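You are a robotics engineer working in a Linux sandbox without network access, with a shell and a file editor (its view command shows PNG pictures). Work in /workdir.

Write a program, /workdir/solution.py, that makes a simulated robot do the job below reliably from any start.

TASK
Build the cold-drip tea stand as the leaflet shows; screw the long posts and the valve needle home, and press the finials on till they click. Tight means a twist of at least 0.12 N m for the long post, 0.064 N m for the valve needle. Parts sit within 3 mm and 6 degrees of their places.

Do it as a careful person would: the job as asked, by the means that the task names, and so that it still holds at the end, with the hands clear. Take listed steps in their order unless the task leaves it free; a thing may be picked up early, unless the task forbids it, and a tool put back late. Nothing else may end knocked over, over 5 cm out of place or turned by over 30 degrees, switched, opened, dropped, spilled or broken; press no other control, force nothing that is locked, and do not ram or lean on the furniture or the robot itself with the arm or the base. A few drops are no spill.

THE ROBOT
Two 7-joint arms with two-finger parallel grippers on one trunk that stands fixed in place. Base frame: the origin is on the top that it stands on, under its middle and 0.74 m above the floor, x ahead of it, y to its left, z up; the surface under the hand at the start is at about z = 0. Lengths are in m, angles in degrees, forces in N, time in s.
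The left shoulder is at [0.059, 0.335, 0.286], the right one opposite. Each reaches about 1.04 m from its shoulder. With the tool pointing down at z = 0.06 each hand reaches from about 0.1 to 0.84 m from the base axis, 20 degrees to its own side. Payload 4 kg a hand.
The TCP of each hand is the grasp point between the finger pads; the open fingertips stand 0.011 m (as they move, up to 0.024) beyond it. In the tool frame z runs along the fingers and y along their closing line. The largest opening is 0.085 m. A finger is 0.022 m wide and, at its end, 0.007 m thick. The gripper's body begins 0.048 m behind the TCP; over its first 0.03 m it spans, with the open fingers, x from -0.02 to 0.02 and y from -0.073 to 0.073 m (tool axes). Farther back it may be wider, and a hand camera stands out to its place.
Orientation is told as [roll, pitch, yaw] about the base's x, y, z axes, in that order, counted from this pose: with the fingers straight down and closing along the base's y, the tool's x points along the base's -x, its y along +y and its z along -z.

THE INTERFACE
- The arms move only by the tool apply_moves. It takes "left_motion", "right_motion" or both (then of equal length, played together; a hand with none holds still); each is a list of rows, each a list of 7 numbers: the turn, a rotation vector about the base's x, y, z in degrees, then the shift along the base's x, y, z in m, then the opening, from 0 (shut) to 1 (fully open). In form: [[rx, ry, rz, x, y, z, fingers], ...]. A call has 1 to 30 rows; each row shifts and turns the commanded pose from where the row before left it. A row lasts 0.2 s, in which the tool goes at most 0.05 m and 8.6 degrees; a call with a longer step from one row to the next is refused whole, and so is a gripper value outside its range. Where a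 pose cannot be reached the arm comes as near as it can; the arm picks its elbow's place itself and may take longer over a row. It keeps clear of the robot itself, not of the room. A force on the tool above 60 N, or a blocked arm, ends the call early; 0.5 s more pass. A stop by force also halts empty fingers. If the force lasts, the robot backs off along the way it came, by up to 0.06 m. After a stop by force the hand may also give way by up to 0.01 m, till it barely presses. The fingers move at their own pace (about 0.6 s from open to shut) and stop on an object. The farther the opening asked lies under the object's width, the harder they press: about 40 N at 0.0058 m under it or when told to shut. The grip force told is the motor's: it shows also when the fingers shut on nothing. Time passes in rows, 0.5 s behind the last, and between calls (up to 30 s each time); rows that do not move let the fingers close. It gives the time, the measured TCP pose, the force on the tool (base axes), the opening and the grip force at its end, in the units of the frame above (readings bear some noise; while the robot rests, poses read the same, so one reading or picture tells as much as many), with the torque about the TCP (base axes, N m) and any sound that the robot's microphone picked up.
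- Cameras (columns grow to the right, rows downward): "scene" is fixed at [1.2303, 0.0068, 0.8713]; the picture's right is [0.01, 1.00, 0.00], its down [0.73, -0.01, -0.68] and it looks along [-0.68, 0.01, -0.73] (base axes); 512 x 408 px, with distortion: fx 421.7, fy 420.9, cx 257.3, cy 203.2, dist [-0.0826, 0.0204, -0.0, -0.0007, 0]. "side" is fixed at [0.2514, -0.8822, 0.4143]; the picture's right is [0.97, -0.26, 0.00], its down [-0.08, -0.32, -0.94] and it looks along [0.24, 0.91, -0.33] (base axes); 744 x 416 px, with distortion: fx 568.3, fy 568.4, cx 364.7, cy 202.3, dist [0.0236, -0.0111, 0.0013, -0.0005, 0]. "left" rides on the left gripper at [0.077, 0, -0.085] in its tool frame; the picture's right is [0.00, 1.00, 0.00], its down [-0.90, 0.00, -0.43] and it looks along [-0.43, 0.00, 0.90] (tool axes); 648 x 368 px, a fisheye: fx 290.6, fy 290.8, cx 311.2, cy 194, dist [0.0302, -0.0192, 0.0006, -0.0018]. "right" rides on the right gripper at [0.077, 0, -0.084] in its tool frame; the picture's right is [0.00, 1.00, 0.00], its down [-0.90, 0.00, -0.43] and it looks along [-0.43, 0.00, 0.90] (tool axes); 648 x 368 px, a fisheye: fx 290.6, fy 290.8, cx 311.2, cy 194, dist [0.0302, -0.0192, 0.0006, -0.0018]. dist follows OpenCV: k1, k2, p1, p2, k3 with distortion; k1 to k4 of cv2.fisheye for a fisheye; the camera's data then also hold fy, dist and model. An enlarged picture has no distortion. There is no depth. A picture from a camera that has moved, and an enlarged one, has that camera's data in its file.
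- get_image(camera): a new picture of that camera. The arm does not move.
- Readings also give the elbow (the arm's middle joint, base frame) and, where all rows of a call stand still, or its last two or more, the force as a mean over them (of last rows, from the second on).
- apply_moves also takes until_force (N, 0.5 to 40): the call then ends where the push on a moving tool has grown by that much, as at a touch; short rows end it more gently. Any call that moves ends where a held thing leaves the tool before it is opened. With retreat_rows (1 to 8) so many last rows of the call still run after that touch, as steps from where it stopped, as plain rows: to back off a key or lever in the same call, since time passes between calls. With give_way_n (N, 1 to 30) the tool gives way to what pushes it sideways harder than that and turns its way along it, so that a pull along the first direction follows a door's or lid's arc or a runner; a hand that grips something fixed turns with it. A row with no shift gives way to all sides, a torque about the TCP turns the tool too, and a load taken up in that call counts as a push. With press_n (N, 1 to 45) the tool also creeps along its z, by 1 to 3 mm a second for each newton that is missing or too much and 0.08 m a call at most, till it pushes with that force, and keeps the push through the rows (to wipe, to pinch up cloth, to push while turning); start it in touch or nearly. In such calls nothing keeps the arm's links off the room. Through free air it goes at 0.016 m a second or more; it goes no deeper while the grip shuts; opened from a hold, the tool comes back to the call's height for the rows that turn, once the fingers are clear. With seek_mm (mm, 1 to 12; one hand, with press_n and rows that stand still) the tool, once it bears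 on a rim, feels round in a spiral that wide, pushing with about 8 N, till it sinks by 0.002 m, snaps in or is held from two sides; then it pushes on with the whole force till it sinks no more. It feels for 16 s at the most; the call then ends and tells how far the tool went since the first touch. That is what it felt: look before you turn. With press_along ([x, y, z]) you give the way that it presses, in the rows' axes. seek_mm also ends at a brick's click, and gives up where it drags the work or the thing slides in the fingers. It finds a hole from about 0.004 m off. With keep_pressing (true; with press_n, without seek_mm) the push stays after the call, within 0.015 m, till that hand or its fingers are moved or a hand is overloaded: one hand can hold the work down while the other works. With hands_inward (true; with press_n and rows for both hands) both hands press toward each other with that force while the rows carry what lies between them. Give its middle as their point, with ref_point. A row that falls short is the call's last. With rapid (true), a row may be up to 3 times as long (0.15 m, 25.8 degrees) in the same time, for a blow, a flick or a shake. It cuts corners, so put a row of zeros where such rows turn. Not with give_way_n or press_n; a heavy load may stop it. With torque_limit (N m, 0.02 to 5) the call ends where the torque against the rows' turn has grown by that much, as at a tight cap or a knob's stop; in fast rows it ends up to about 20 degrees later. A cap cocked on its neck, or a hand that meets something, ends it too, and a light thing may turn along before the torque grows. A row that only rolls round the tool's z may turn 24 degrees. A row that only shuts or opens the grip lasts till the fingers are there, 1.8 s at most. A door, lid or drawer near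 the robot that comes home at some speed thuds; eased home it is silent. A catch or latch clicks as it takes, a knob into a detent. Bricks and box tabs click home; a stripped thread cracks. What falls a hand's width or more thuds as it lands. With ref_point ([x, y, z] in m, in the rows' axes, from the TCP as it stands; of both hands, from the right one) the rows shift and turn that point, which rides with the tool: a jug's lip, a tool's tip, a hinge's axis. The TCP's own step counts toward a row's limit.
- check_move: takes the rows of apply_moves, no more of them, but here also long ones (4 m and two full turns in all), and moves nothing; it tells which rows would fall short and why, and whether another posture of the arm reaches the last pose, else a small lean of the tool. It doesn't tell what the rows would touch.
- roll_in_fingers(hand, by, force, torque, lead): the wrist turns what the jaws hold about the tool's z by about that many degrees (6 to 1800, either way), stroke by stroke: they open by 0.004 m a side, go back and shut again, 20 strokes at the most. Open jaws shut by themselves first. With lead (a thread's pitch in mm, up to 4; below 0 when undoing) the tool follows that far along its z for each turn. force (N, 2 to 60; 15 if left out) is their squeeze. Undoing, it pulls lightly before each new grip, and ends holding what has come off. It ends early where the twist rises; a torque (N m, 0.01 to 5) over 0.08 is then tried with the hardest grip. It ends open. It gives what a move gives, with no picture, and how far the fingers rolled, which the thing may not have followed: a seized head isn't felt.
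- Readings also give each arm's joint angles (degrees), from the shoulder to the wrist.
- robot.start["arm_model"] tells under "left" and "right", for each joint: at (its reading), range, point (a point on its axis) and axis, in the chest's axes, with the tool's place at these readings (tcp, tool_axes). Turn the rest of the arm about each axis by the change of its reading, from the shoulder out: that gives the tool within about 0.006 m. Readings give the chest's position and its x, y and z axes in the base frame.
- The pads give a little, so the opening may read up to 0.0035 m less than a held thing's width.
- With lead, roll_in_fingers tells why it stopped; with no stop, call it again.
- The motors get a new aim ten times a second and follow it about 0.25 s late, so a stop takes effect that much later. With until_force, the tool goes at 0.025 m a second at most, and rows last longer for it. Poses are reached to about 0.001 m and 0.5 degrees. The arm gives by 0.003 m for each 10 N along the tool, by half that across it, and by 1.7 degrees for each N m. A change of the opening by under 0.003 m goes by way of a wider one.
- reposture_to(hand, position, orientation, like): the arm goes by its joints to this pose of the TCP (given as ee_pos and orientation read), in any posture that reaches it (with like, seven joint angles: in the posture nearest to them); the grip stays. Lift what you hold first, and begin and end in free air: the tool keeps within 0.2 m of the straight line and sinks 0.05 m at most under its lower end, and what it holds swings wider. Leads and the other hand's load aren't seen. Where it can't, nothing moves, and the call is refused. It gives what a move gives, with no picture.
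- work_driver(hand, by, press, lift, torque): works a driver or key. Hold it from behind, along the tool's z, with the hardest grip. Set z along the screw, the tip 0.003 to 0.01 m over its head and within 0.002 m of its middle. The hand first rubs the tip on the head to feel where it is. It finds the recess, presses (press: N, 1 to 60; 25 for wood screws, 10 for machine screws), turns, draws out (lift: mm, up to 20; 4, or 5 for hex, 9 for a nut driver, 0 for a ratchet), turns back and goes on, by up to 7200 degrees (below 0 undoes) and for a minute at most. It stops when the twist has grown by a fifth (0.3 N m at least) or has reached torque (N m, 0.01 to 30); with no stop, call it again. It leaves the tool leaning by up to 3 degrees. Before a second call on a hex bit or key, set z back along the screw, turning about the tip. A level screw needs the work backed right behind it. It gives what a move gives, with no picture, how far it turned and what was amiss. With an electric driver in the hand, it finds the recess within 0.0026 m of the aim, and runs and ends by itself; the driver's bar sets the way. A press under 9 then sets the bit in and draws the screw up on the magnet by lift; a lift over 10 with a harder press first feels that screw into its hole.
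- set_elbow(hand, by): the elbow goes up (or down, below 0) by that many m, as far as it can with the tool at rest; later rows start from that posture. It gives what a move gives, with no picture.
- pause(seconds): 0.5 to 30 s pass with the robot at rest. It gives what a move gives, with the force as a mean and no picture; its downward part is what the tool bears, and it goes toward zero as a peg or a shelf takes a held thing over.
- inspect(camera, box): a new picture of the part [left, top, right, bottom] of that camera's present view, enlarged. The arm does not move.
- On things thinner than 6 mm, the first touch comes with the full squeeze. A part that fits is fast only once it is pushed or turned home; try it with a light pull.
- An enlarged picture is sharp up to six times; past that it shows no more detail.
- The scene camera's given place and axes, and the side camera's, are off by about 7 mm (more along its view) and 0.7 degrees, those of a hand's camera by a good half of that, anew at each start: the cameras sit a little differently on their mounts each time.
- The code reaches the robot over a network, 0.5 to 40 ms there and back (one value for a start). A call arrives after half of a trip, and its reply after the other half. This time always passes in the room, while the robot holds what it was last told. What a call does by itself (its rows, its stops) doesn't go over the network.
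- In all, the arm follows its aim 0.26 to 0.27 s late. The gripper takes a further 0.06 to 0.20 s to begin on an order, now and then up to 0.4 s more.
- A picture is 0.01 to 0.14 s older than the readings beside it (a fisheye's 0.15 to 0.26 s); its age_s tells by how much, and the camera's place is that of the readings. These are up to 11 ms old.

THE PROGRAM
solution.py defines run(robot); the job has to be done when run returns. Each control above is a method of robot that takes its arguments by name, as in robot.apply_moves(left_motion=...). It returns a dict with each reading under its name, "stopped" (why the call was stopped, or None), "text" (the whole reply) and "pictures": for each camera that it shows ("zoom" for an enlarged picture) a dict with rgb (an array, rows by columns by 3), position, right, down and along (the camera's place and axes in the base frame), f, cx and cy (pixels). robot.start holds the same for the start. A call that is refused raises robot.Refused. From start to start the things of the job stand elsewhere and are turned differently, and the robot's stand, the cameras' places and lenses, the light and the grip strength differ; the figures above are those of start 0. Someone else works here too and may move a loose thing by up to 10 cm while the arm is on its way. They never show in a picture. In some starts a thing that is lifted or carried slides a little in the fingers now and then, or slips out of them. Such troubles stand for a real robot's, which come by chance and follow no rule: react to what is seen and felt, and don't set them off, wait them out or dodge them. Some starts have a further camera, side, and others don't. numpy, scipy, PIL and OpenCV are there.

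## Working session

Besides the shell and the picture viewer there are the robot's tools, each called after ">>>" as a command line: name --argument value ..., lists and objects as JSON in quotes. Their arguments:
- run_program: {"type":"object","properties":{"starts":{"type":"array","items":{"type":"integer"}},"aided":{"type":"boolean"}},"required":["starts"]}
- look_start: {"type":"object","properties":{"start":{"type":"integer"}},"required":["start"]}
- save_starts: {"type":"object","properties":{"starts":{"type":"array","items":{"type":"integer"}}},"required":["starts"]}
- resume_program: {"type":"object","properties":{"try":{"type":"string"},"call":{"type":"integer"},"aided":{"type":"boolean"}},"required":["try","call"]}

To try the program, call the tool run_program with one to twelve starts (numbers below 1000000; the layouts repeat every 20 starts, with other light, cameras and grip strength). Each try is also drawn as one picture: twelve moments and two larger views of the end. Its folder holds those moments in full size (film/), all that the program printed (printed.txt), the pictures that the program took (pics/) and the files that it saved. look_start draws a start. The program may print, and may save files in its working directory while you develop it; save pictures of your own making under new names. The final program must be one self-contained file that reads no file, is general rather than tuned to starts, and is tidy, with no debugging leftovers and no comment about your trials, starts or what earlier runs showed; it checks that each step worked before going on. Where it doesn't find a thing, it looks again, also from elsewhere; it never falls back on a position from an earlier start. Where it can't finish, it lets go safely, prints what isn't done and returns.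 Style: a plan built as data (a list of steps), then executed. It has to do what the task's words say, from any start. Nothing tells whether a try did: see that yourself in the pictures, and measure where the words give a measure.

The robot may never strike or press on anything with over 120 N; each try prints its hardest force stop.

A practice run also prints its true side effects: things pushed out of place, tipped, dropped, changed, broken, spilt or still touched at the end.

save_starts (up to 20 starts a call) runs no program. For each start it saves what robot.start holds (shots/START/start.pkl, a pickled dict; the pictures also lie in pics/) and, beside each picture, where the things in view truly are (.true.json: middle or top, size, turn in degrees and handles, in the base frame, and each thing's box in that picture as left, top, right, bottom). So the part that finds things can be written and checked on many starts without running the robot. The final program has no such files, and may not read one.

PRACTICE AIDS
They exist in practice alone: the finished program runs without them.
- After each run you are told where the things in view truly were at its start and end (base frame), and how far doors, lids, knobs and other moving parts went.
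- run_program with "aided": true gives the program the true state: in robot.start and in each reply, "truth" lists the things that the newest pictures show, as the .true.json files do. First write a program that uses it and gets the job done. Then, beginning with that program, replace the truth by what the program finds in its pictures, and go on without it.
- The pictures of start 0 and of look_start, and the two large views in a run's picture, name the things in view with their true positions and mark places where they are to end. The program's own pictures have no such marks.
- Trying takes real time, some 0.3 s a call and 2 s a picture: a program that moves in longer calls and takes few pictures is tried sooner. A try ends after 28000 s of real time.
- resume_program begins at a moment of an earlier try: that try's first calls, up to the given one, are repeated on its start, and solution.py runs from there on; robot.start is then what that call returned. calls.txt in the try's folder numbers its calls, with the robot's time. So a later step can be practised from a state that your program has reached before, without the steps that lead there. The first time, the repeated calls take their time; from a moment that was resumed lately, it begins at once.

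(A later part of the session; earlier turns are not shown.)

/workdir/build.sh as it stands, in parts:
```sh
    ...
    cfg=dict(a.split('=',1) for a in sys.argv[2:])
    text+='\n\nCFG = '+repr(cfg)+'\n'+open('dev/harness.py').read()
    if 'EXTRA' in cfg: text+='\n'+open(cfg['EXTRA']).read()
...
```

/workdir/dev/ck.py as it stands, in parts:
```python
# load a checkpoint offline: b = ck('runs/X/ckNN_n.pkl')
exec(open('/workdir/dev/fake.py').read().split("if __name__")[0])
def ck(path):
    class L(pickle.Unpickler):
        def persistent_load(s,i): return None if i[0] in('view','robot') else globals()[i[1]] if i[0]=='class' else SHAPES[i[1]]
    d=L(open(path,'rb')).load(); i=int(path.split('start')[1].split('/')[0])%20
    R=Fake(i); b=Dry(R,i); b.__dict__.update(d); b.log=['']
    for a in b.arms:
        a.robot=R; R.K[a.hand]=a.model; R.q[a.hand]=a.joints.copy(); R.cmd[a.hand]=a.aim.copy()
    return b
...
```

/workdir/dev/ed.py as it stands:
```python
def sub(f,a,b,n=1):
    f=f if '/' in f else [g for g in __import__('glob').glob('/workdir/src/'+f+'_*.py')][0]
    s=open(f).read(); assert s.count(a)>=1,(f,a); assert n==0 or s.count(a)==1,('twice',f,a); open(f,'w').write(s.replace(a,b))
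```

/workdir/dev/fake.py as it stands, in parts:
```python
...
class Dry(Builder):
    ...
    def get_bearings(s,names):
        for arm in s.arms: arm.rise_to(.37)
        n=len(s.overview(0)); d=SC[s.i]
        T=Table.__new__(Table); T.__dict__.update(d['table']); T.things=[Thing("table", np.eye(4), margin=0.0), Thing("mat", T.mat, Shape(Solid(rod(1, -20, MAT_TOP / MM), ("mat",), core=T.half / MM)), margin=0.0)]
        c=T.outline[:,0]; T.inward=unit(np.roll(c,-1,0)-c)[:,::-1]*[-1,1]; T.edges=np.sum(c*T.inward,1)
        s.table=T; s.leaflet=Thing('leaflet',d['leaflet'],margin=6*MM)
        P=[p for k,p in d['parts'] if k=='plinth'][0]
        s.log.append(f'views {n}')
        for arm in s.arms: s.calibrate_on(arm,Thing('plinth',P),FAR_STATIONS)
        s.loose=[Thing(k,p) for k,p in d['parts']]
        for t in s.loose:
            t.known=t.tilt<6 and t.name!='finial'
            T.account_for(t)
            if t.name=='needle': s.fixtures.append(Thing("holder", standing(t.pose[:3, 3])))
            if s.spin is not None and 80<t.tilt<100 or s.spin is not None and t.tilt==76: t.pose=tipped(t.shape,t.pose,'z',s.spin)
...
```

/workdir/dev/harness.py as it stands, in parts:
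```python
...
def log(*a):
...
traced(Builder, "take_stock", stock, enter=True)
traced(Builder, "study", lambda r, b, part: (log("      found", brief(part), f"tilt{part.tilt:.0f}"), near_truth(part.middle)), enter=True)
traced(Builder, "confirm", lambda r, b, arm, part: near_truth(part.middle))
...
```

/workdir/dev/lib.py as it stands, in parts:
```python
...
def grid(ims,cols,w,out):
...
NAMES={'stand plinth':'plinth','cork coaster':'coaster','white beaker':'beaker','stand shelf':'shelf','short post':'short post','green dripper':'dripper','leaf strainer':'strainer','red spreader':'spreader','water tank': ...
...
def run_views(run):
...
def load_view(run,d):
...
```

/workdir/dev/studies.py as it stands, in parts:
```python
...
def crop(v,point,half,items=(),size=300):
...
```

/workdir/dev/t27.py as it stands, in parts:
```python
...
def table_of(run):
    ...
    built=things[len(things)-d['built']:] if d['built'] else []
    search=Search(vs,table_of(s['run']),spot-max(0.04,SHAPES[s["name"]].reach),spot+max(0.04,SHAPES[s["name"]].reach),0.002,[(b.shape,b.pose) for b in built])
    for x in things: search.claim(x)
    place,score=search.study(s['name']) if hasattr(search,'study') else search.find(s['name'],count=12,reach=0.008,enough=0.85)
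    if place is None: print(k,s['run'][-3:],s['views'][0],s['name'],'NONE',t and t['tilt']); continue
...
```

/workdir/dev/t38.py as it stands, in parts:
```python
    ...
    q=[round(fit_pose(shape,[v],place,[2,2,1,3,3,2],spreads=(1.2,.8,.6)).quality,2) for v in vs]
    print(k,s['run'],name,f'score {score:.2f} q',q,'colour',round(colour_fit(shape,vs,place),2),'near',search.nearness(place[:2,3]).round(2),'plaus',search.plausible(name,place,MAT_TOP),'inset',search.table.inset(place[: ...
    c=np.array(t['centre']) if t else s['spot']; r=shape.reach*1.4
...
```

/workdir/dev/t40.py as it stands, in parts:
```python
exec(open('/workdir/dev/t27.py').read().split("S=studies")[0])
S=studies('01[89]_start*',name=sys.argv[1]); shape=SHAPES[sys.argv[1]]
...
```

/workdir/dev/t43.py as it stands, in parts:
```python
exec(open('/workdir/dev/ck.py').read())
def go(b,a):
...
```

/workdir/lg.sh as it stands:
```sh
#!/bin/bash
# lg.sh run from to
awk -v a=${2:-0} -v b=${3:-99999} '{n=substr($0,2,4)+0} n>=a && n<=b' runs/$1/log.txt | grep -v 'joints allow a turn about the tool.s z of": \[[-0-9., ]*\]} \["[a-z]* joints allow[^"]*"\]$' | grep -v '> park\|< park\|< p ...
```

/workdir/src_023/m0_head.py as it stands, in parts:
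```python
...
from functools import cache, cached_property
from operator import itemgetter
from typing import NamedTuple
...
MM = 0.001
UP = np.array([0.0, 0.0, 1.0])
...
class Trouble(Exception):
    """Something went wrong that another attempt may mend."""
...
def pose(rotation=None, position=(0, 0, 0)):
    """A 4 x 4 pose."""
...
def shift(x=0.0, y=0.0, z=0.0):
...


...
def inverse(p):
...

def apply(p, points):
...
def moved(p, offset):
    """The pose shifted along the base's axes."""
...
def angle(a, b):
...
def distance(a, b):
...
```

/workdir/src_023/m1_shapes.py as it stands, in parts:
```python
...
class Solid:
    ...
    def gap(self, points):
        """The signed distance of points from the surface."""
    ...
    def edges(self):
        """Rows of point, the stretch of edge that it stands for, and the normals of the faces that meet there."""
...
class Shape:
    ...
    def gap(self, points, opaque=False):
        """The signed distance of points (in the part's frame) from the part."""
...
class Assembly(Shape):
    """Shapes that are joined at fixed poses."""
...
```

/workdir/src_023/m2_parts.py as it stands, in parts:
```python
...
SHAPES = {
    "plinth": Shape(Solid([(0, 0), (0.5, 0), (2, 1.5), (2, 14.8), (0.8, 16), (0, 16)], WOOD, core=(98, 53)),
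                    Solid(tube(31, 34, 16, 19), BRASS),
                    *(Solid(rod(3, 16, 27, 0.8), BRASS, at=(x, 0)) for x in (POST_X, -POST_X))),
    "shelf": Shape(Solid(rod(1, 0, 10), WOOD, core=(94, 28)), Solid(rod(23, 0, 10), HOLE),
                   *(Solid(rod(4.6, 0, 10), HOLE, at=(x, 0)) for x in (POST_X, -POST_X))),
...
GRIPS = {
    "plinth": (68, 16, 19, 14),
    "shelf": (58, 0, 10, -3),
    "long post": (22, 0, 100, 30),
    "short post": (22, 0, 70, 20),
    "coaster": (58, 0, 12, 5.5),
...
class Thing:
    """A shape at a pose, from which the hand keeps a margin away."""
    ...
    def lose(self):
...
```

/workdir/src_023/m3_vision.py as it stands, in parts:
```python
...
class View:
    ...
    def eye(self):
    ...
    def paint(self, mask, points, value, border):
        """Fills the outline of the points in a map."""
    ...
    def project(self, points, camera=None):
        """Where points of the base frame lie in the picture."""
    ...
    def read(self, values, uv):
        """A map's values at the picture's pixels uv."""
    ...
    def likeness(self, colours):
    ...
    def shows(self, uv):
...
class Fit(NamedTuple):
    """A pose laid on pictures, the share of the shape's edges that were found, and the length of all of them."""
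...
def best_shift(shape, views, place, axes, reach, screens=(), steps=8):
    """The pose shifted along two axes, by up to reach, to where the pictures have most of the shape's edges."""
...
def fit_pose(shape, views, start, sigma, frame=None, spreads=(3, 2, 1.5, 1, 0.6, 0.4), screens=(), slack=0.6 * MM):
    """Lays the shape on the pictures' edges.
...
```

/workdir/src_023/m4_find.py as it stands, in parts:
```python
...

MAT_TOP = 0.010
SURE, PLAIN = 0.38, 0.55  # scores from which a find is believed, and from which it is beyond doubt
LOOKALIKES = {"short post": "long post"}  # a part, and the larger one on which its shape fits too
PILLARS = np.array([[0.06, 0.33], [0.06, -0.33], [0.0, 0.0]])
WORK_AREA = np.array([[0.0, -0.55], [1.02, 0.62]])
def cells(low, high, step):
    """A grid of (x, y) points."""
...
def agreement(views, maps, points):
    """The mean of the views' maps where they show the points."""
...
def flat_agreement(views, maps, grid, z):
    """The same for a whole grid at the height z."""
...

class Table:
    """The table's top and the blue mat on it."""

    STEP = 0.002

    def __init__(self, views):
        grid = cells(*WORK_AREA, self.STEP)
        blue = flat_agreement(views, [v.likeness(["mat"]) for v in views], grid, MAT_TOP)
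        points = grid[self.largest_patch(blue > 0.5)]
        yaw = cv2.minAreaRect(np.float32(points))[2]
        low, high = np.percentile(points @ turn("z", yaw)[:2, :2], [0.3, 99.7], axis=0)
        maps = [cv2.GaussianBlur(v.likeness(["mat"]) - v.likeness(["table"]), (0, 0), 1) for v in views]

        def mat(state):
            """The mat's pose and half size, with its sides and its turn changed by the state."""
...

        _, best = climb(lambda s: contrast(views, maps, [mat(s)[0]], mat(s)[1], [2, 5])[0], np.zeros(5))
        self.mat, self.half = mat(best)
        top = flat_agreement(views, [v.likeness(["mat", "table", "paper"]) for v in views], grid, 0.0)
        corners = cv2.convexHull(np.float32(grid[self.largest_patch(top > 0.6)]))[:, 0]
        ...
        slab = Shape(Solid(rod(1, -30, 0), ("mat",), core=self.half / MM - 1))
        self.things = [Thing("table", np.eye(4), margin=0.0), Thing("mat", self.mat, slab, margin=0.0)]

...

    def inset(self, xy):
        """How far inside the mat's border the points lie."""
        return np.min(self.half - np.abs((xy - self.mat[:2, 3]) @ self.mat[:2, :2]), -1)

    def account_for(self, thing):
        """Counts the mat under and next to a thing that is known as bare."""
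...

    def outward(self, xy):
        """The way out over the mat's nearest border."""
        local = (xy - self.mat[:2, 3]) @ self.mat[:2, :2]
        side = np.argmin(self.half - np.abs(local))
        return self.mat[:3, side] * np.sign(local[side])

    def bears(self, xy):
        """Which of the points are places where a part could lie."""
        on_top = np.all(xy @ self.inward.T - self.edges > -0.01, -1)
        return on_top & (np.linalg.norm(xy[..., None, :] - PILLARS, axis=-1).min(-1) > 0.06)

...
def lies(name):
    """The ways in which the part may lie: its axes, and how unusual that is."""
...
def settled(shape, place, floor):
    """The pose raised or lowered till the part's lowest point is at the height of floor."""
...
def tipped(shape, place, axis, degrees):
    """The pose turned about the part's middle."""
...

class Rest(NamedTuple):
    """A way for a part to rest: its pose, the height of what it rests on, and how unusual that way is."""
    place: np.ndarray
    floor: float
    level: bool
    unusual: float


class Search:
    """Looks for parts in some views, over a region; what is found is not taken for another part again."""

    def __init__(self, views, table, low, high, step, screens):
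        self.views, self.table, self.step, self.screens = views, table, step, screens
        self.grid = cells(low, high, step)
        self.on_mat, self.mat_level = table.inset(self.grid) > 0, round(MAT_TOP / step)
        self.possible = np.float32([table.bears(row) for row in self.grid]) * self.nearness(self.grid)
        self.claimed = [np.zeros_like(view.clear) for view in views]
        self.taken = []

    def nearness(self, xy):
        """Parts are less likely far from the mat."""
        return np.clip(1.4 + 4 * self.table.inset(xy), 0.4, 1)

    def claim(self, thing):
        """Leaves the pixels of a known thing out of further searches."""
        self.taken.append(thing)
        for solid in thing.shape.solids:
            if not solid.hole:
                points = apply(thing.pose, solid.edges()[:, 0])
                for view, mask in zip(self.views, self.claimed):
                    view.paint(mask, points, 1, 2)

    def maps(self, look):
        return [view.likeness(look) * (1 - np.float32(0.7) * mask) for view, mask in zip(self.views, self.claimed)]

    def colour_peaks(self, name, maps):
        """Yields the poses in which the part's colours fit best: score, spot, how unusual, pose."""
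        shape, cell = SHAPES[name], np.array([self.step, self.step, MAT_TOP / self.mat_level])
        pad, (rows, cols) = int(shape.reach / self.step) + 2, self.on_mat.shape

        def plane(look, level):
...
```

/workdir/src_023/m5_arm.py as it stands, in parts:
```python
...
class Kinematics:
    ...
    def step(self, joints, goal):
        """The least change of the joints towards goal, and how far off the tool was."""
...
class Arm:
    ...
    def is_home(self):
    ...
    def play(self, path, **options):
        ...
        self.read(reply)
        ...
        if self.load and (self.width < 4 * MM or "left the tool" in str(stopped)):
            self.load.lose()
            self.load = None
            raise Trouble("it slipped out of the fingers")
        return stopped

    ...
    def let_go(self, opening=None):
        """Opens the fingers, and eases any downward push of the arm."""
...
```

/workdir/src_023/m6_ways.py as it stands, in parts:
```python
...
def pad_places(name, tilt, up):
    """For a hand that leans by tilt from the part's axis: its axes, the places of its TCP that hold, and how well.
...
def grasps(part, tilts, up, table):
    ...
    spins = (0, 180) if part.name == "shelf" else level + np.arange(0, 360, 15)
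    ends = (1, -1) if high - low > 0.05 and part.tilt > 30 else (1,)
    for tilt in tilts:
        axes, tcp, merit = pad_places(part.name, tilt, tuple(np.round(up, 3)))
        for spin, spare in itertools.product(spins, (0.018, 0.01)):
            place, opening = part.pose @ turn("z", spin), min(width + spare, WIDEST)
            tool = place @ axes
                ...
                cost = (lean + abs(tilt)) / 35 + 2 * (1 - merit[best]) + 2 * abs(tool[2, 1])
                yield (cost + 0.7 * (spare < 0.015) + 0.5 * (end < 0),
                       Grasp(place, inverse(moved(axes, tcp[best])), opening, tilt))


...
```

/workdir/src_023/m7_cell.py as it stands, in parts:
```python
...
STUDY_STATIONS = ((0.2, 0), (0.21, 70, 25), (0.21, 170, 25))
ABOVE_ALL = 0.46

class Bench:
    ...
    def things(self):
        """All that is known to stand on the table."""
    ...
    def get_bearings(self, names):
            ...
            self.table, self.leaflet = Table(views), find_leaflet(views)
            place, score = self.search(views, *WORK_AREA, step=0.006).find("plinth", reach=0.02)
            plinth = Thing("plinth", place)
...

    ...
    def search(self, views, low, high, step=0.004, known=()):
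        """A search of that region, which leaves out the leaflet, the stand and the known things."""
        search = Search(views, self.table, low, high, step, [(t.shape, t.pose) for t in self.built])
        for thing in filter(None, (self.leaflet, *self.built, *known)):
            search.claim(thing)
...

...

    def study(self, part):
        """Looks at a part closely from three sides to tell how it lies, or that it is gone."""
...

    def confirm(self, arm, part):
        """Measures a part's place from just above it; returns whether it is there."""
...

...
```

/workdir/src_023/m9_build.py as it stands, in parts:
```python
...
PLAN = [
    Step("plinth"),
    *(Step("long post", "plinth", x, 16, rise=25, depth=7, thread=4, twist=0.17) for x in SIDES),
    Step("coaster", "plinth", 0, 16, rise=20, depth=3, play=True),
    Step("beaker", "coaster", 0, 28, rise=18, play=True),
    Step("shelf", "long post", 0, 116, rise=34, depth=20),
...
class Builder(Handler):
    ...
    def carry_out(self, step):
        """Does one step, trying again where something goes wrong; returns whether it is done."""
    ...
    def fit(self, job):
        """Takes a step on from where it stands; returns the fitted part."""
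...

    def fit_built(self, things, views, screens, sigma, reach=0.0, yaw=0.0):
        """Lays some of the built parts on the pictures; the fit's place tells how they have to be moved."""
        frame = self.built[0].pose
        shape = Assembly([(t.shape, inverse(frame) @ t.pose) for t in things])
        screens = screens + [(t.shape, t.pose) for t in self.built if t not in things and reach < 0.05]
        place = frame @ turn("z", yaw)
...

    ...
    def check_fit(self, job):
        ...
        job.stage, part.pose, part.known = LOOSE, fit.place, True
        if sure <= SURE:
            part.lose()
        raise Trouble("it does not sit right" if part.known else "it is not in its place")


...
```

```bash
cd /workdir && python3 - <<'P'
exec(open('/workdir/dev/ed.py').read())
sub('m5','''            self.load.lose()
            self.load = None
            raise Trouble("it slipped out of the fingers")''','''            self.load.lose()
            self.let_go(self.load.width + 0.01)
            raise Trouble("it slipped out of the fingers")''')
sub('m4','''class Table:
    """The table's top and the blue mat on it."""
''','''class Ledge:
    """A flat top that parts may lie on: its pose, half its size, and the height from which it rises."""

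    def __init__(self, top, half, foot):
        self.top, self.half, self.foot, self.height = top, half, foot, top[2, 3]

    @classmethod
    def on(cls, thing):
        """The top of an upright thing."""
        solid = thing.shape.solids[0]
        radius, height = solid.profile.max(0)
        return cls(thing.pose @ shift(z=height), solid.core + radius, thing.pose[2, 3])

    def inset(self, xy):
        """How far inside the border the points lie."""
        return np.min(self.half - np.abs((xy - self.top[:2, 3]) @ self.top[:2, :2]), -1)

    def outward(self, xy):
        """The way out over the nearest border."""
        local = (xy - self.top[:2, 3]) @ self.top[:2, :2]
        side = np.argmin(self.half - np.abs(local))
        return self.top[:3, side] * np.sign(local[side])

    def bears(self, xy):
        """Which of the points are places where a part could lie."""
        return self.inset(xy) > -0.03


class Table(Ledge):
    """The table's top, and the blue mat that forms a ledge on it."""
''')
sub('m4','        self.mat, self.half = mat(best)\n','        super().__init__(*mat(best), 0.0)\n')
sub('m4','Thing("mat", self.mat, slab','Thing("mat", self.top, slab')
sub('m4','''    def inset(self, xy):
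        """How far inside the mat's border the points lie."""
        return np.min(self.half - np.abs((xy - self.mat[:2, 3]) @ self.mat[:2, :2]), -1)

''','')
sub('m4','''    def outward(self, xy):
        """The way out over the mat's nearest border."""
        local = (xy - self.mat[:2, 3]) @ self.mat[:2, :2]
        side = np.argmin(self.half - np.abs(local))
        return self.mat[:3, side] * np.sign(local[side])

    def bears(self, xy):
        """Which of the points are places where a part could lie."""
        on_top''','''    def bears(self, xy):
        on_top''')
s=open('src/m4_find.py').read()
s=s[:s.index('class Rest(NamedTuple)')]+'''class Rest(NamedTuple):
    """A way for a part to rest: its pose, the height of its floor, how unusual it is, and how surely it is seen."""
    place: np.ndarray = None
    floor: float = 0.0
    level: bool = True
    unusual: float = 0.0
    score: float = 0.0


def surest(rests):
    return max([Rest(), *rests], key=attrgetter("score"))


class Search:
    """Looks for parts on and round a ledge, over a region; what is found is not taken for another part again."""

    def __init__(self, views, ledge, low, high, step, built):
        self.views, self.ledge, self.step = views, ledge, step
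        self.grid = cells(low, high, step)
        self.on_top = ledge.inset(self.grid) > 0
        self.possible = np.float32([ledge.bears(row) for row in self.grid]) * self.nearness(self.grid)
        self.claimed = [np.zeros_like(view.clear) for view in views]
        self.taken, self.screens = list(built), [(thing.shape, thing.pose) for thing in built]

    def nearness(self, xy):
        """Parts are less likely far from the ledge."""
        return np.clip(1.4 + 4 * self.ledge.inset(xy), 0.4, 1)

    def claim(self, thing):
        """Leaves the pixels of a known thing out of further searches."""
        self.taken.append(thing)
        for solid in thing.shape.solids:
            if not solid.hole:
                points = apply(thing.pose, solid.edges()[:, 0])
                for view, mask in zip(self.views, self.claimed):
                    view.paint(mask, points, 1, 2)

    def maps(self, name):
        """For each look of the part, a map for each view of where it shows."""
        return {look: [view.likeness(look) * (1 - np.float32(0.7) * mask)
                       for view, mask in zip(self.views, self.claimed)] for look in SHAPES[name].swatches}

    def colour_peaks(self, name, maps):
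        """Yields the poses in which the part's colours fit best: score, spot, how unusual, pose."""
        shape, (rows, cols) = SHAPES[name], self.on_top.shape
        pad = int(shape.reach / self.step) + 2

        @cache
        def layer(look, level):
            planes = [flat_agreement(self.views, maps[look], self.grid, floor + level * self.step)
                      for floor in (self.ledge.height, self.ledge.foot)]
            return np.pad(np.where(self.on_top, *planes), pad)

        for axes, unusual in lies(name):
            place = settled(shape, axes @ shift(*-shape.middle), 0.005 if name == "shelf" else 0.0)
            swatches = [(look, *at) for look, points in shape.swatches.items()
                        for at in np.round(apply(place, points) / self.step).astype(int)]
            score = sum(layer(look, level)[pad + i:pad + i + rows, pad + j:pad + j + cols]
                        for look, i, j, level in swatches) * self.possible / len(swatches)
            for _ in range(4):
                i, j = np.unravel_index(score.argmax(), score.shape)
                yield score[i, j] - unusual, self.grid[i, j], unusual, moved(place, [*self.grid[i, j], 0])
                score[max(i - 6, 0):i + 7, max(j - 6, 0):j + 7] = 0

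    def guesses(self, name, maps, count, apart):
        """The best of the colour peaks, so many degrees apart where they are on the same spot."""
        peaks, chosen = sorted(self.colour_peaks(name, maps), key=lambda peak: -peak[0]), []
        for score, spot, unusual, place in peaks:
            peers = [c for c in chosen if bool(c[1]) == bool(unusual)]
            twins = [c for c in peers if np.linalg.norm(c[0] - spot) < 0.025]
            alike = any(angle(c[2][:3, 2], place[:3, 2]) < apart for c in twins)
            if score > max(0.12, 0.5 * peaks[0][0]) and len(peers) < (count if unusual else 3) and not alike:
                chosen.append((spot, unusual, place))
        return chosen

    def rests(self, name, spot, unusual, place):
        """The ways in which a guess may rest: beside the ledge, on it, on rails, or across its border."""
        shape, ledge, inset = SHAPES[name], self.ledge, self.ledge.inset(spot)
        level = abs(place[2, 2]) > 0.99 and name != "needle"
        on_top, beside = inset > -shape.radius - 0.005, inset < (0.005 if level else shape.radius)
        floors = (ledge.foot, ledge.height, ledge.height + RAIL)
        for floor in itertools.compress(floors, (beside, on_top, name == "shelf")):
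            yield Rest(place, floor, level, unusual)
        if on_top and inset < shape.radius and level:
            border = np.cross(UP, ledge.outward(spot))
            for tilt in (14, 27):
                yield Rest(tipped(shape, place, border, tilt), ledge.foot, False, unusual + 0.05)

    def refine(self, shape, rest, views, reach):
        """Fits the part to the edges in the views, as it rests on its floor."""
        give = 0 if rest.level else 8
        place = best_shift(shape, views, settled(shape, rest.place, rest.floor), np.eye(3), reach, self.screens)
        place = fit_pose(shape, views, place, [3, 3, give / 6, give, give, 8], screens=self.screens,
                         spreads=(reach / MM / 4, 2, 1.5) if give or shape.radius > 0.05 else (1.5,)).place
        place = settled(shape, place, rest.floor)
        fits = [fit_pose(shape, [view], place, [2, 2, give / 12, give / 3, give / 3, 2], spreads=(1.2, 0.8, 0.6),
                         screens=self.screens) for view in views]
        return Fit(fits[0].place, *np.mean([fit[1:] for fit in fits], 0))

    def judge(self, name, maps, rest, reach=0.008):
        """A way to rest as it fits the nearest views best, with its score from 0 to 1."""
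        shape = SHAPES[name]
        place = settled(shape, rest.place, rest.floor)
        views = sorted((v for v in self.views if np.mean(v.shows(v.project(apply(place, shape.point)))) > 0.6),
                       key=lambda v: np.linalg.norm(v.eye - apply(place, shape.middle)))[:3]
        if not views:
            return Rest()
        place, quality, _ = self.refine(shape, rest, views, reach)
        if name in LOOKALIKES and quality > SURE:
            rival = self.refine(SHAPES[LOOKALIKES[name]], rest._replace(place=place), views, reach / 4)
            quality *= rival.quality < quality + 0.2
        colour = np.concatenate([agreement(self.views, maps[look], apply(place, points))
                                 for look, points in shape.swatches.items()]).mean()
        likely = (1 - rest.unusual) * self.nearness(place[:2, 3]) * self.plausible(name, place, rest.floor)
        return rest._replace(place=place, score=np.sqrt(colour) * quality * likely)

    def trials(self, name, maps, count, apart, reach, enough):
        """The ways to rest of the best guesses, judged till the score of one is enough."""
        trials = []
        for guess in self.guesses(name, maps, count, apart):
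            if surest(trials).score <= enough:
                trials += [self.judge(name, maps, rest, reach) for rest in self.rests(name, *guess)]
        return trials

    def find(self, name, reach=0.012):
        """How the part rests, as far as views from afar show it."""
        return surest(self.trials(name, self.maps(name), 6, 40, reach, 0.6))

    def study(self, name):
        """The same for close views; more ways to lie are tried and, where in doubt, ways to lean on something."""
        shape, maps = SHAPES[name], self.maps(name)
        count, apart = (60, 10) if shape.reach < 0.03 else (12, 40)
        trials = self.trials(name, maps, count, apart, 0.008, 0.8)
        best, flat = surest(trials), surest(rest for rest in trials if rest.level)
        for axis, degrees in itertools.product((0, 1), LEANS) if flat.score and best.score <= PLAIN else ():
            leaning = tipped(shape, flat.place, flat.place[:3, axis], degrees)
            best = surest([best, self.judge(name, maps, Rest(leaning, flat.floor, False, flat.unusual + 0.05))])
        for degrees in (0, 10, -10, 10, -10, 0) if best.score <= 0.8 and not best.level else ():
            best = surest([best, self.judge(name, maps, best._replace(place=tipped(shape, best.place, "z", degrees)))])
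        return best

    def assign(self, parts, least):
        """Finds the parts, the surest first, so that none is given the place of another."""
        queue = [(-1.0, k, part) for k, part in enumerate(parts)]
        while queue:
            before, k, part = heapq.heappop(queue)
            part.lose()
            place, *_, score = self.find(part.name)
            if score > least and (score > PLAIN or not queue or score >= -queue[0][0]):
                part.pose, part.score = place, score
                self.claim(part)
            elif score > least or before == -1.0:
                heapq.heappush(queue, (-score, k, part))

    def plausible(self, name, place, floor):
        """Less than 1 for a pose that is inside the ledge or another thing, or that hangs in the air."""
        shape, ledge = SHAPES[name], self.ledge
        inside, points = apply(place, np.concatenate(list(shape.swatches.values()))), apply(place, shape.point)
        clash = any(np.mean(t.shape.gap(apply(inverse(t.pose), inside)) < -MM) > 0.1 for t in self.taken)
        sunk = np.max(np.minimum(ledge.inset(points[:, :2]), ledge.height - points[:, 2])) > 0.005
        hangs = floor > ledge.foot and ledge.inset(apply(place, shape.middle)[:2]) < -0.006
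        return 0.0 if clash else 0.7 if sunk or hangs else 1.0
'''
open('src/m4_find.py','w').write(s)
sub('m4','MAT_TOP = 0.010\n','MAT_TOP = 0.010\nRAIL = 0.010  # the height of the rails on which the shelves are laid out\n')
sub('m4','LOOKALIKES =','LEANS = (6, -6, 13, -13, 22, -22)\nLOOKALIKES =')
sub('m0','from operator import itemgetter','from operator import attrgetter')
P
grep -n "itemgetter" src/*.py; cat /tmp/base_022.txt | tail -5
```

```text
44 236 399 finial s0.87 e0.5 T0/0 0.5s 
45 236 427 finial s0.81 e0.6 T0/0 0.4s 
46 237 263 strainer s0.26 e9.4 T72/76 2.5s BAD
47 237 383 finial s0.87 e0.7 T0/0 0.4s 
48 237 413 finial s0.83 e0.2 T0/0 0.4s 
```

```bash
cd /workdir && python3 - <<'P'
exec(open('/workdir/dev/ed.py').read())
sub('m4','self.taken, self.screens = list(built),','self.taken, self.screens = set(built),')
sub('m4','self.taken.append(thing)','self.taken.add(thing)')
sub('m7','''            place, score = self.search(views, *WORK_AREA, step=0.006).find("plinth", reach=0.02)''','''            place, *_, score = self.search(views, *WORK_AREA, step=0.006).find("plinth", reach=0.02)''')
sub('m7','''        """A search of that region, which leaves out the leaflet, the stand and the known things."""
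        search = Search(views, self.table, low, high, step, [(t.shape, t.pose) for t in self.built])
''','''        """A search of that region of the table, which leaves out the leaflet, the stand and the known things."""
        search = Search(views, self.table, low, high, step, self.built)
''')
s=open('src/m7_cell.py').read()
a,b=s.index('    def study(self, part):'),s.index('    def confirm(')
s=s[:a]+'''    def study(self, part, around=None, stations=STUDY_STATIONS):
        """Looks for a part closely, from several sides, where it was last seen or around another thing."""
        middle, reach, views = (around or part).middle, (around or part).shape.reach, []
        for arm in sorted(self.arms, key=lambda arm: distance(arm.tool, shift(*middle)) + arm.is_home()):
            if len(views) < 2:
                views += self.views(arm, middle, reach + 0.04, stations, arm.azimuth)
        part.lose()
        region = (middle[:2] - max(0.04, reach), middle[:2] + max(0.04, reach), 0.002)
        best = self.search(views, *region, [thing for thing in self.loose if thing.score > SURE]).study(part.name)
        for thing in self.built:
            if best.score <= PLAIN and thing.shape.radius > 0.025:
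                best = surest([best, Search(views, Ledge.on(thing), *region, self.built).study(part.name)])
        if best.score > SURE:
            part.pose, part.score, part.known = best.place, best.score, True

'''+s[b:]
open('src/m7_cell.py','w').write(s)
P
git -C /workdir status 2>/dev/null | head -1; grep -n "sorted(self.arms" src/*.py
```

```text
src/m7_cell.py:91:        for arm in sorted(self.arms, key=Arm.is_home):
src/m7_cell.py:162:        for arm in sorted(self.arms, key=lambda arm: distance(arm.tool, shift(*middle)) + arm.is_home()):
src/m9_build.py:95:        for arm in sorted(self.arms, key=lambda arm: not arm.load):
src/m9_build.py:120:                                for arm in sorted(self.arms, key=Arm.is_home)])
```

```bash
cd /workdir && python3 - <<'P'
exec(open('/workdir/dev/ed.py').read())
sub('m7','''        middle, reach, views = (around or part).middle, (around or part).shape.reach, []
        for arm in sorted(self.arms, key=lambda arm: distance(arm.tool, shift(*middle)) + arm.is_home()):
''','''        middle, reach, views = (around or part).middle, (around or part).shape.reach, []
        for arm in sorted(self.arms, key=lambda arm: np.linalg.norm(arm.model.shoulder - middle) + 0.3 * arm.is_home()):
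''')
sub('m7','ABOVE_ALL = 0.46','STAND_STATIONS = ((0.33, 0, 30), (0.33, 90, 30), (0.33, 180, 30), (0.33, -90, 30))\nABOVE_ALL = 0.46')
sub('m9','''    def fit_built(self, things, views, screens, sigma, reach=0.0, yaw=0.0):
        """Lays some of the built parts on the pictures; the fit's place tells how they have to be moved."""
        frame = self.built[0].pose
        shape = Assembly([(t.shape, inverse(frame) @ t.pose) for t in things])
''','''    def joined(self, things):
        """Some of the built parts as one thing, at the plinth's pose."""
        frame = self.built[0].pose
        return Thing("stand", frame, Assembly([(t.shape, inverse(frame) @ t.pose) for t in things]))

    def fit_built(self, things, views, screens, sigma, reach=0.0, yaw=0.0):
        """Lays some of the built parts on the pictures; the fit's place tells how they have to be moved."""
        frame, shape = self.built[0].pose, self.joined(things).shape
''')
sub('m9','''        if sure <= SURE:
            part.lose()
        raise Trouble("it does not sit right" if part.known else "it is not in its place")''','''        if sure <= SURE:
            self.study(part, self.joined(self.built), STAND_STATIONS)
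        raise Trouble("it does not sit in its place")''')
sub('dev/fake.py',"T.__dict__.update(d['table']);","T.__dict__.update(d['table']); T.top=T.mat; T.foot=0.0; T.height=MAT_TOP;")
sub('dev/t27.py','0.002,[(b.shape,b.pose) for b in built])',"0.002,built if 'Ledge' in globals() else [(b.shape,b.pose) for b in built])")
sub('dev/t27.py',"    place,score=search.study(s['name']) if","    place,*_,score=search.study(s['name']) if")
sub('dev/harness.py','lambda r, b, part: (log("      found"','lambda r, b, part, *a: (log("      found"')
P
sed -n 60,100p dev/fake.py | cut -c1-220; grep -c BAD /tmp/base_*.txt; wc -l /tmp/base_*.txt
```

```text
    def search(s,views,*a,**k):
        if len(views)<3: s.log.append(f'(study {len(views)})')
        class S:
            def study(_,*a,**k): return s.studying.pose,.9
        return S()
    def study(s,part): s.studying=part; super().study(part)
    def measure_load(s,arm,view): pass
    def measure_seat(s,job,view,place): return moved(s.built[0].pose@job.step.seat,UP*job.step.thread*MM*(job.stage<FAST))
    def take_stock(s,*a): raise RuntimeError('stock')
    def take_hold(s,arm,part,grasp):
        c=min(s.room(arm,without=part).clearance(column(grasp.tool,STANDOFF),tool_cloud(grasp.opening)),default=.02)
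        r=super().take_hold(arm,part,grasp)
        s.log.append(f"{part.name[:5]}:{arm.hand[0].upper()}{grasp.tilt or ''}"+('' if grasp.opening-part.width>.012 or grasp.opening==WIDEST else 'n')+('' if r else '?'))
        if VERB: print(part.name,arm.hand,grasp.tilt,'held',(grasp.held[:3,3]*1000).round(1),'clear',round(c*1000,1),np.degrees(arm.joints).round())
        return r
    def room_inward(s,arm,start):
        r=super().room_inward(arm,start); w=s.table.off_the_brink(arm.load.middle[:2])[1]
        if w>0.02 or r.any(): s.log[-1]+=f'<{np.linalg.norm(r)*100:.0f}/{w*100:.0f}>'
        return r
    def room_to_turn(s,*a):
        r=super().room_to_turn(*a)
        if r!=[-296,296]: s.log.append(f'(span {r})')
        return r
    def slide_way(s,*a):
        t=time.time(); g,b=super().slide_way(*a); s.log.append(f'(slide {g[:2,3].round(3)} {[x.name for x in b]} {time.time()-t:.1f}s)'); return g,b
    def set_down(s,arm,targets):
        part=arm.load; super().set_down(arm,targets); s.log.append(f'(down T{part.tilt:.0f})')
def fit_pose(shape,views,start,*a,**k): return Fit(start,1.0,1.0)
def certainty(*a): return 1.0
VERB=os.environ.get('V')
if __name__=='__main__':
  for a in sys.argv[1:]:
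    i=int(a); t=time.time(); R=Fake(i); b=Dry(R,i,float(os.environ['SPIN']) if 'SPIN' in os.environ else None)
    for step in PLAN:
        if not b.carry_out(step): b.log.append('FAILED '+step.part); break
    b.finish(); print(i,*b.log,f'| robot {R.t:.0f}s calls {R.n} pics {R.pics} rep {R.rep} q7 {min(R.q7,default=0):.0f}..{max(R.q7,default=0):.0f} cpu {time.time()-t:.0f}s',flush=True)
/tmp/base_022.txt:2
/tmp/base_023.txt:17
  49 /tmp/base_022.txt
  30 /tmp/base_023.txt
  79 total
```

```bash
cd /workdir && cat > dev/t47.py <<'P'
# search on the stand, from the pictures of failed checks
exec(open('/workdir/dev/t27.py').read().split("S=studies")[0])
CASES={'253':('needle',(655,666,714,717,720)),'248':('beaker',(322,325,328)),'250':('beaker',None),'256':('dripper',None),'241':('strainer',(412,415,419)),'252':('shelf',(398,401,405))}
ims=[]
for key in sys.argv[1:] or CASES:
    name,ns=CASES[key]; run='023_start'+key; V=run_views(run)
    if ns is None:
        n0=int([l for l in open(f'runs/{run}/log.txt') if 'not in its place' in l][0][1:5]); ns=[n for n in V if n<=n0][-3:]
    ns=[n for n in ns if n in V]
    vs=[load_view(run,V[n]) for n in ns]; d=vs[-1].d
    things=[Thing(n,p) for n,p in d['things'] if n in GRIPS]; built=things[len(things)-d['built']:]
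    T=[t for v in vs for t in (v.d['truth']['things'] if isinstance(v.d['truth'],dict) else v.d['truth']) if NAMES.get(t['name'])==name]
    mid=built[0].pose[:2,3]; region=(mid-.17,mid+.17,.002)
    s=Search(vs,table_of(run),*region,built)
    for x in things:
        if x.name!=name or x in built: s.claim(x)
    out=[]
    for lab,s in [('table',s)]+[(t.name,Search(vs,Ledge.on(t),*region,built)) for t in built if t.shape.radius>.025]:
        t0=time.time(); r=s.study(name); out.append(r)
        print(key,name,lab,f's{r.score:.2f}',r.score and (apply(r.place,SHAPES[name].middle).round(4),round(angle(r.place[:3,2],UP))),f'{time.time()-t0:.1f}s',flush=True)
    print('   truth',[(t['centre'],t['tilt']) for t in T][-2:])
    r=surest(out)
    if r.score: ims+=[crop(v,apply(r.place,SHAPES[name].middle),SHAPES[name].reach*1.5,[(SHAPES[name],r.place)]) for v in (vs*3)[:3]]
grid(ims,6,300,'pics/sv.png')
P
OMP_NUM_THREADS=1 python3 dev/t47.py
```

```text
253 needle table s0.00 0.0 0.5s
253 needle plinth s0.29 (array([0.4038, 0.0408, 0.0712]), 178) 3.8s
253 needle coaster s0.34 (array([0.4184, 0.0699, 0.0358]), 92) 2.1s
253 needle beaker s0.27 (array([0.4398, 0.0304, 0.0484]), 92) 2.5s
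253 needle shelf s0.07 (array([0.4427, 0.0598, 0.171 ]), 1) 1.8s
253 needle dripper s0.07 (array([0.4355, 0.0855, 0.157 ]), 1) 1.3s
253 needle strainer s0.07 (array([0.4427, 0.0598, 0.171 ]), 1) 1.4s
253 needle shelf s0.00 0.0 0.3s
253 needle tank s0.00 0.0 0.2s
   truth []
248 beaker table s0.00 0.0 1.5s
248 beaker plinth s0.63 (array([0.464 , 0.0661, 0.0669]), 29) 3.4s
248 beaker coaster s0.63 (array([0.464 , 0.0661, 0.0669]), 29) 5.1s
   truth [([0.464, 0.066, 0.066], 29), ([0.464, 0.066, 0.066], 29)]
250 beaker table s0.00 0.0 0.2s
250 beaker plinth s0.39 (array([0.4643, 0.0482, 0.0615]), 171) 3.3s
250 beaker coaster s0.48 (array([0.4701, 0.0526, 0.07  ]), 0) 4.6s
   truth [([0.47, 0.052, 0.07], 0), ([0.47, 0.052, 0.07], 0)]
256 dripper table s0.09 (array([ 0.4554, -0.0582,  0.037 ]), 89) 5.9s
256 dripper plinth s0.23 (array([ 0.44  , -0.0158,  0.053 ]), 90) 7.3s
256 dripper coaster s0.16 (array([0.4583, 0.015 , 0.0533]), 91) 7.8s
256 dripper beaker s0.19 (array([0.4636, 0.0059, 0.1351]), 159) 7.5s
256 dripper shelf s0.71 (array([0.4663, 0.0253, 0.161 ]), 0) 3.1s
   truth [([0.467, 0.026, 0.161], 0), ([0.467, 0.026, 0.161], 0)]
241 strainer table s0.68 (array([0.4179, 0.1253, 0.0398]), 161) 5.0s
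241 strainer plinth s0.72 (array([0.4181, 0.1252, 0.0397]), 161) 4.9s
241 strainer coaster s0.04 (array([0.4437, 0.0898, 0.0479]), 76) 1.2s
241 strainer beaker s0.00 0.0 0.1s
241 strainer shelf s0.20 (array([0.3977, 0.0459, 0.1482]), 77) 1.7s
241 strainer dripper s0.21 (array([0.4024, 0.052 , 0.1355]), 82) 1.4s
   truth [([0.418, 0.126, 0.039], 162), ([0.418, 0.126, 0.039], 162)]
252 shelf table s0.66 (array([ 0.5092, -0.0856,  0.0239]), 18) 5.8s
252 shelf plinth s0.69 (array([ 0.5092, -0.0856,  0.0239]), 18) 5.6s
252 shelf coaster s0.24 (array([ 0.4038, -0.0223,  0.0776]), 29) 7.5s
252 shelf beaker s0.20 (array([ 0.4037, -0.0172,  0.0884]), 28) 5.2s
252 shelf shelf s0.11 (array([ 0.4612, -0.039 ,  0.1496]), 13) 5.3s
252 shelf dripper s0.09 (array([ 0.4602, -0.0326,  0.1538]), 23) 5.9s
252 shelf strainer s0.12 (array([ 0.4966, -0.0181,  0.1803]), 8) 2.5s
   truth [([0.509, -0.086, 0.024], 162), ([0.456, 0.03, 0.131], 0)]
```

```bash
cd /workdir && python3 - <<'P'
exec(open('/workdir/dev/ed.py').read())
sub('dev/fake.py',"def study(_,*a,**k): return s.studying.pose,.9","def study(_,*a,**k): return Rest(s.studying.pose,score=.9)")
sub('dev/fake.py',"def study(s,part): s.studying=part; super().study(part)","def study(s,part,*a): s.studying=part; super().study(part,*a)")
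sub('dev/t47.py',"    r=surest(out)\n","    r=surest(out); pickle.dump(r.place,open(f'/tmp/pose{key}.pkl','wb'))\n")
sub('dev/ck.py',"b.log=['']","b.log=['']\n    if hasattr(b.table,'mat'): b.table.top=b.table.mat; b.table.foot=0.0; b.table.height=MAT_TOP")
P
OMP_NUM_THREADS=1 python3 dev/t47.py > /dev/null; cat > dev/t48.py <<'P'
# dry-run a step after the part was found somewhere odd
exec(open('/workdir/dev/ck.py').read())
for key in sys.argv[1:]:
    path=sorted(glob.glob(f'runs/023_start{key}/ck*.pkl'))[-1]; b=ck(path); b.done=PLAN[:len(b.done)]; step=PLAN[len(b.done)]
    part=[p for p in b.loose if p.name==step.part][0]
    V=run_views('023_start'+key); d=list(V.values())[-1]
    for p in b.loose:
        for n,q in d['things'][:len(d['things'])-d['built']]:
            if n==p.name and p.name!=step.part and sum(x.name==n for x in b.loose)==1: p.pose=q
    part.pose=pickle.load(open(f'/tmp/pose{key}.pkl','rb')) if os.path.exists(f'/tmp/pose{key}.pkl') else [q for n,q in d['things'] if n==step.part][0]
    part.known,part.score=True,.7
    n=len(b.views(b.arms[0],b.joined(b.built).middle,.2,STAND_STATIONS,b.arms[0].azimuth))
    ATTEMPTS=2; t=time.time(); print(key,step.part,'stand views',n,b.carry_out(step),*b.log,f'{time.time()-t:.0f}s',flush=True)
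P
OMP_NUM_THREADS=1 python3 dev/t48.py 248 250 256 241 252 253
```

```text
248 beaker stand views 4 True  beake:L 2s
250 beaker stand views 4 True  beake:L 2s
256 dripper stand views 4 True  dripp:L 1s
241 strainer stand views 4 True  strai:R-135 (down T90) strai:R50n (down T0) strai:R 9s
shelf: no hand can take it
shelf: no hand can take it
252 shelf stand views 4 False  5s
needle: no hand can take it
needle: no hand can take it
253 needle stand views 4 False  36s
```

```bash
cd /workdir && python3 - <<'P'
exec(open('/workdir/dev/ed.py').read())
sub('m6','''    ends = (1, -1) if high - low > 0.05 and part.tilt > 30 else (1,)
    for tilt in tilts:
        axes, tcp, merit = pad_places(part.name, tilt, tuple(np.round(up, 3)))
''','''    ends = (1, -1) if high - low > 0.05 and part.tilt > 30 else (1,)
    for tilt, off_centre in itertools.product(tilts, (0, 0.06, -0.06) if part.name == "shelf" else (0,)):
        axes, tcp, merit = pad_places(part.name, tilt, tuple(np.round(up, 3)))
        tcp = tcp + [off_centre, 0, 0]
''')
sub('m6','''                yield (cost + 0.7 * (spare < 0.015) + 0.5 * (end < 0),''','''                yield (cost + 0.7 * (spare < 0.015) + 0.5 * (end < 0) + 8 * bool(off_centre),''')
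P
OMP_NUM_THREADS=1 python3 dev/t48.py 252; (for b in 022 023 018; do OMP_NUM_THREADS=1 python3 dev/t27.py $b > /tmp/new_$b.txt 2>&1; done &); sleep 420; for b in 022 023 018; do echo $b $(grep -c BAD /tmp/base_$b.txt) $(grep -c BAD /tmp/new_$b.txt) $(wc -l < /tmp/base_$b.txt) $(wc -l < /tmp/new_$b.txt); done
```

```text
252 shelf stand views 4 True  shelf:L-20 40s
022 2 2 49 49
023 46 27 108 108
018 8 9 109 64
```

```bash
cd /workdir && sleep 150; for b in 022 023 018; do echo == $b; paste -d'|' /tmp/base_$b.txt /tmp/new_$b.txt | awk -F'|' '{a=($1~/BAD/);b=($2~/BAD/); if(b|| (a!=b && '$b'!=23)) print}' | cut -c1-150 | head -32; done
```

```text
== 022
26 226 770 needle s0.49 e-1.0 T88/None 1.1s BAD|26 226 770 needle s0.49 e-1.0 T88/None 1.1s BAD
46 237 263 strainer s0.26 e9.4 T72/76 2.5s BAD|46 237 263 strainer s0.20 e9.3 T167/76 3.2s BAD
== 023
3 241 353 strainer s0.36 e8.6 T180/162 2.1s BAD|3 241 353 strainer s0.72 e1.1 T162/162 4.0s 
4 241 382 strainer s0.38 e8.8 T180/162 2.2s BAD|4 241 382 strainer s0.72 e1.5 T161/162 4.5s 
5 241 412 strainer s0.34 e7.2 T180/162 2.3s BAD|5 241 412 strainer s0.69 e1.0 T161/162 4.4s 
7 241 462 strainer s0.34 e8.6 T180/162 2.3s BAD|7 241 462 strainer s0.68 e1.3 T162/162 4.1s 
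9 241 501 strainer s0.32 e7.3 T180/162 2.8s BAD|9 241 501 strainer s0.56 e1.1 T162/162 4.8s 
11 241 541 strainer s0.33 e8.7 T180/162 2.7s BAD|11 241 541 strainer s0.68 e0.8 T162/162 4.7s 
14 241 603 strainer s0.32 e8.6 T180/162 2.1s BAD|14 241 603 strainer s0.69 e1.4 T162/162 4.1s 
15 241 633 strainer s0.36 e7.0 T180/162 2.6s BAD|15 241 633 strainer s0.65 e1.4 T162/162 4.6s 
16 241 664 strainer s0.35 e8.7 T180/162 2.4s BAD|16 241 664 strainer s0.70 e0.8 T161/162 4.4s 
18 241 713 strainer s0.35 e8.7 T180/162 2.4s BAD|18 241 713 strainer s0.67 e1.3 T162/162 4.3s 
20 241 752 strainer s0.32 e7.2 T180/162 2.8s BAD|20 241 752 strainer s0.70 e0.7 T162/162 5.1s 
21 241 761 short post s0.22 e18.7 T32/60 1.8s BAD|21 241 761 short post s0.22 e18.7 T32/60 3.0s BAD
22 241 792 strainer s0.38 e8.2 T180/162 2.9s BAD|22 241 792 strainer s0.71 e1.0 T162/162 5.2s 
24 241 842 strainer s0.32 e8.5 T180/162 2.4s BAD|24 241 842 strainer s0.69 e1.4 T162/162 4.5s 
26 241 881 strainer s0.38 e7.0 T180/162 2.3s BAD|26 241 881 strainer s0.64 e1.9 T162/162 4.5s 
27 241 891 short post s0.27 e11.9 T33/60 2.5s BAD|27 241 891 short post s0.27 e11.9 T33/60 3.4s BAD
28 241 921 strainer s0.35 e8.7 T180/162 2.3s BAD|28 241 921 strainer s0.69 e0.5 T162/162 4.6s 
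30 241 970 strainer s0.33 e8.6 T180/162 2.6s BAD|30 241 970 strainer s0.71 e1.2 T162/162 4.5s 
32 241 1009 strainer s0.35 e7.8 T180/162 2.8s BAD|32 241 1009 strainer s0.70 e1.1 T162/162 4.4s 
33 241 1018 short post s0.22 e20.2 T90/60 2.2s BAD|33 241 1018 short post s0.22 e20.2 T90/60 2.6s BAD
34 241 1049 strainer s0.40 e7.4 T180/162 3.8s BAD|34 241 1049 strainer s0.70 e1.3 T162/162 4.5s 
37 242 161 long post s0.49 e8.0 T91/90 2.0s BAD|37 242 161 long post s0.49 e8.0 T91/90 3.0s BAD
44 242 722 needle s0.51 e-1.0 T94/None 1.4s BAD|44 242 722 needle s0.51 e-1.0 T94/None 1.4s BAD
45 242 743 needle s0.46 e-1.0 T93/None 1.4s BAD|45 242 743 needle s0.46 e-1.0 T93/None 1.3s BAD
58 245 385 shelf s0.35 e5.7 T0/3 1.2s BAD|58 245 385 shelf s0.55 e2.5 T4/3 3.9s 
61 245 521 needle s0.75 e-1.0 T83/None 1.3s BAD|61 245 521 needle s0.75 e-1.0 T83/None 1.2s BAD
70 252 368 shelf s0.32 e9.0 T0/162 2.0s BAD|70 252 368 shelf s0.63 e1.2 T17/162 4.7s BAD
71 252 398 shelf s0.44 e9.1 T0/162 1.3s BAD|71 252 398 shelf s0.66 e0.5 T18/162 4.4s BAD
72 252 410 shelf s0.37 e9.0 T0/162 1.4s BAD|72 252 410 shelf s0.67 e1.1 T17/162 4.6s BAD
73 252 439 shelf s0.44 e9.3 T0/162 1.3s BAD|73 252 439 shelf s0.58 e0.9 T18/162 4.4s BAD
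74 252 452 shelf s0.35 e9.0 T0/162 1.4s BAD|74 252 452 shelf s0.63 e0.9 T17/162 4.5s BAD
75 252 481 shelf s0.41 e9.0 T0/162 1.3s BAD|75 252 481 shelf s0.66 e0.7 T18/162 4.4s BAD
== 018
0 123 51 dripper s0.33 e6.4 T180/15 2.0s BAD|0 123 51 dripper s0.33 e6.4 T180/15 2.7s BAD
2 123 74 short post s0.36 e2.0 T0/0 0.6s BAD|2 123 74 short post s0.36 e2.0 T0/0 1.7s BAD
5 123 102 lid s0.36 e0.6 T0/0 0.3s BAD|5 123 102 lid s0.36 e4.4 T7/0 1.2s BAD
6 123 131 dripper s0.25 e3.5 T26/15 2.2s BAD|6 123 131 dripper s0.25 e3.5 T26/15 2.8s BAD
7 123 141 lid s0.40 e2.2 T0/0 0.3s |7 123 141 lid s0.46 e3.3 T6/0 1.2s BAD
8 123 171 beaker s0.34 e1.0 T0/0 1.2s BAD|8 123 171 beaker s0.34 e1.0 T0/0 2.1s BAD
9 123 180 dripper s0.31 e5.9 T180/15 1.8s BAD|9 123 180 dripper s0.34 e4.9 T169/15 3.1s BAD
13 123 218 needle s0.45 e-1.0 T1/None 1.6s BAD|13 123 218 needle s0.45 e-1.0 T1/None 1.4s BAD
14 123 227 lid s0.35 e0.4 T0/0 0.3s BAD|14 123 227 lid s0.35 e0.4 T0/0 0.9s BAD
```

```bash
cd /workdir && python3 - <<'P'
exec(open('/workdir/dev/ed.py').read())
sub('m4','Rest(leaning, flat.floor, False, flat.unusual + 0.05)','Rest(leaning, flat.floor, False, flat.unusual + 0.12)')
sub('dev/t38.py',"0.002,[(b.shape,b.pose) for b in built])","0.002,built)")
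sub('dev/t38.py',"place,score=search.study","place,*_,score=search.study")
sub('dev/t38.py',"search.table.inset","search.ledge.inset")
P
W=200 ./lg.sh 022_start237 236 300 | grep -E "study|found|truth|SAY|confirm" | head -20; OMP_NUM_THREADS=1 python3 dev/t38.py 022 46
```

```text
[ 240 463.6] truth green dripper [0. 0.6 0.2] yaw 163.0 tilt 0 z [0.16, 0.211]
[ 250 477.0] truth stand shelf [ 2.2 -1.5 -6. ] yaw 45.0 tilt 0 z [0.126, 0.136]
[ 250 477.0] truth green dripper [2.2 0.5 0. ] yaw 164.0 tilt 0 z [0.112, 0.162]
[ 255 485.1] fit confirm q0.97 d [0.4 0.2 0. ] rot [0. 0. 0.]
[ 255 485.1] < confirm right strainer(626.2,-38.3,10.0 h-0.1)s0.69 = True
[ 255 485.1] truth leaf strainer [ 0.4 -0.9 0.6] yaw -142.0 tilt 0 z [0.01, 0.055]
[ 260 494.9] SAY strainer: the fingers did not close on it
[ 260 494.9] > study strainer(624.6,-39.1,10.0 h-0.1)s0.69
[ 269 503.0] < study = None cpu1.6
[ 269 503.0] found strainer(563.2,-51.0,26.4 z=(0.826,-0.509,0.244) h-33.0)s0.71 tilt76
[ 269 503.0] truth leaf strainer [ 0.4 -0.7 0.1] yaw 96.0 tilt 76 z [-0.005, 0.069]
[ 272 507.1] fit confirm q0.94 d [ 0.3 -0.7 -0. ] rot [-0.1 0. 0.4]
[ 272 507.1] < confirm right strainer(563.2,-51.0,26.4 z=(0.826,-0.509,0.244) h-33.0)s0.71 = True
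[ 272 507.1] truth leaf strainer [0. 0.9 0.1] yaw 96.0 tilt 76 z [-0.005, 0.069]
[ 279 519.6] truth leaf strainer [ 0.6 0.3 -0.2] yaw 115.0 tilt 1 z [0.048, 0.094]
[ 287 531.8] fit confirm q0.92 d [0.1 0.1 0. ] rot [-0. 0. 0.]
[ 287 531.8] < confirm right strainer(314.4,-115.5,10.0 h-45.0)s0.71 = True
[ 287 531.8] truth leaf strainer [0.4 0.4 0.6] yaw 115.0 tilt 0 z [0.01, 0.055]
[ 294 543.1] truth leaf strainer [-0.5 -0. 0.1] yaw 116.0 tilt 0 z [0.177, 0.222]
46 022_start237 strainer score 0.19 q [np.float64(0.28), np.float64(0.19), np.float64(0.41)] colour 0.61 near 1.0 plaus 1.0 inset 0.055 T 167 (76, [0.582, -0.063, 0.032], [-0.005, 0.069])
```

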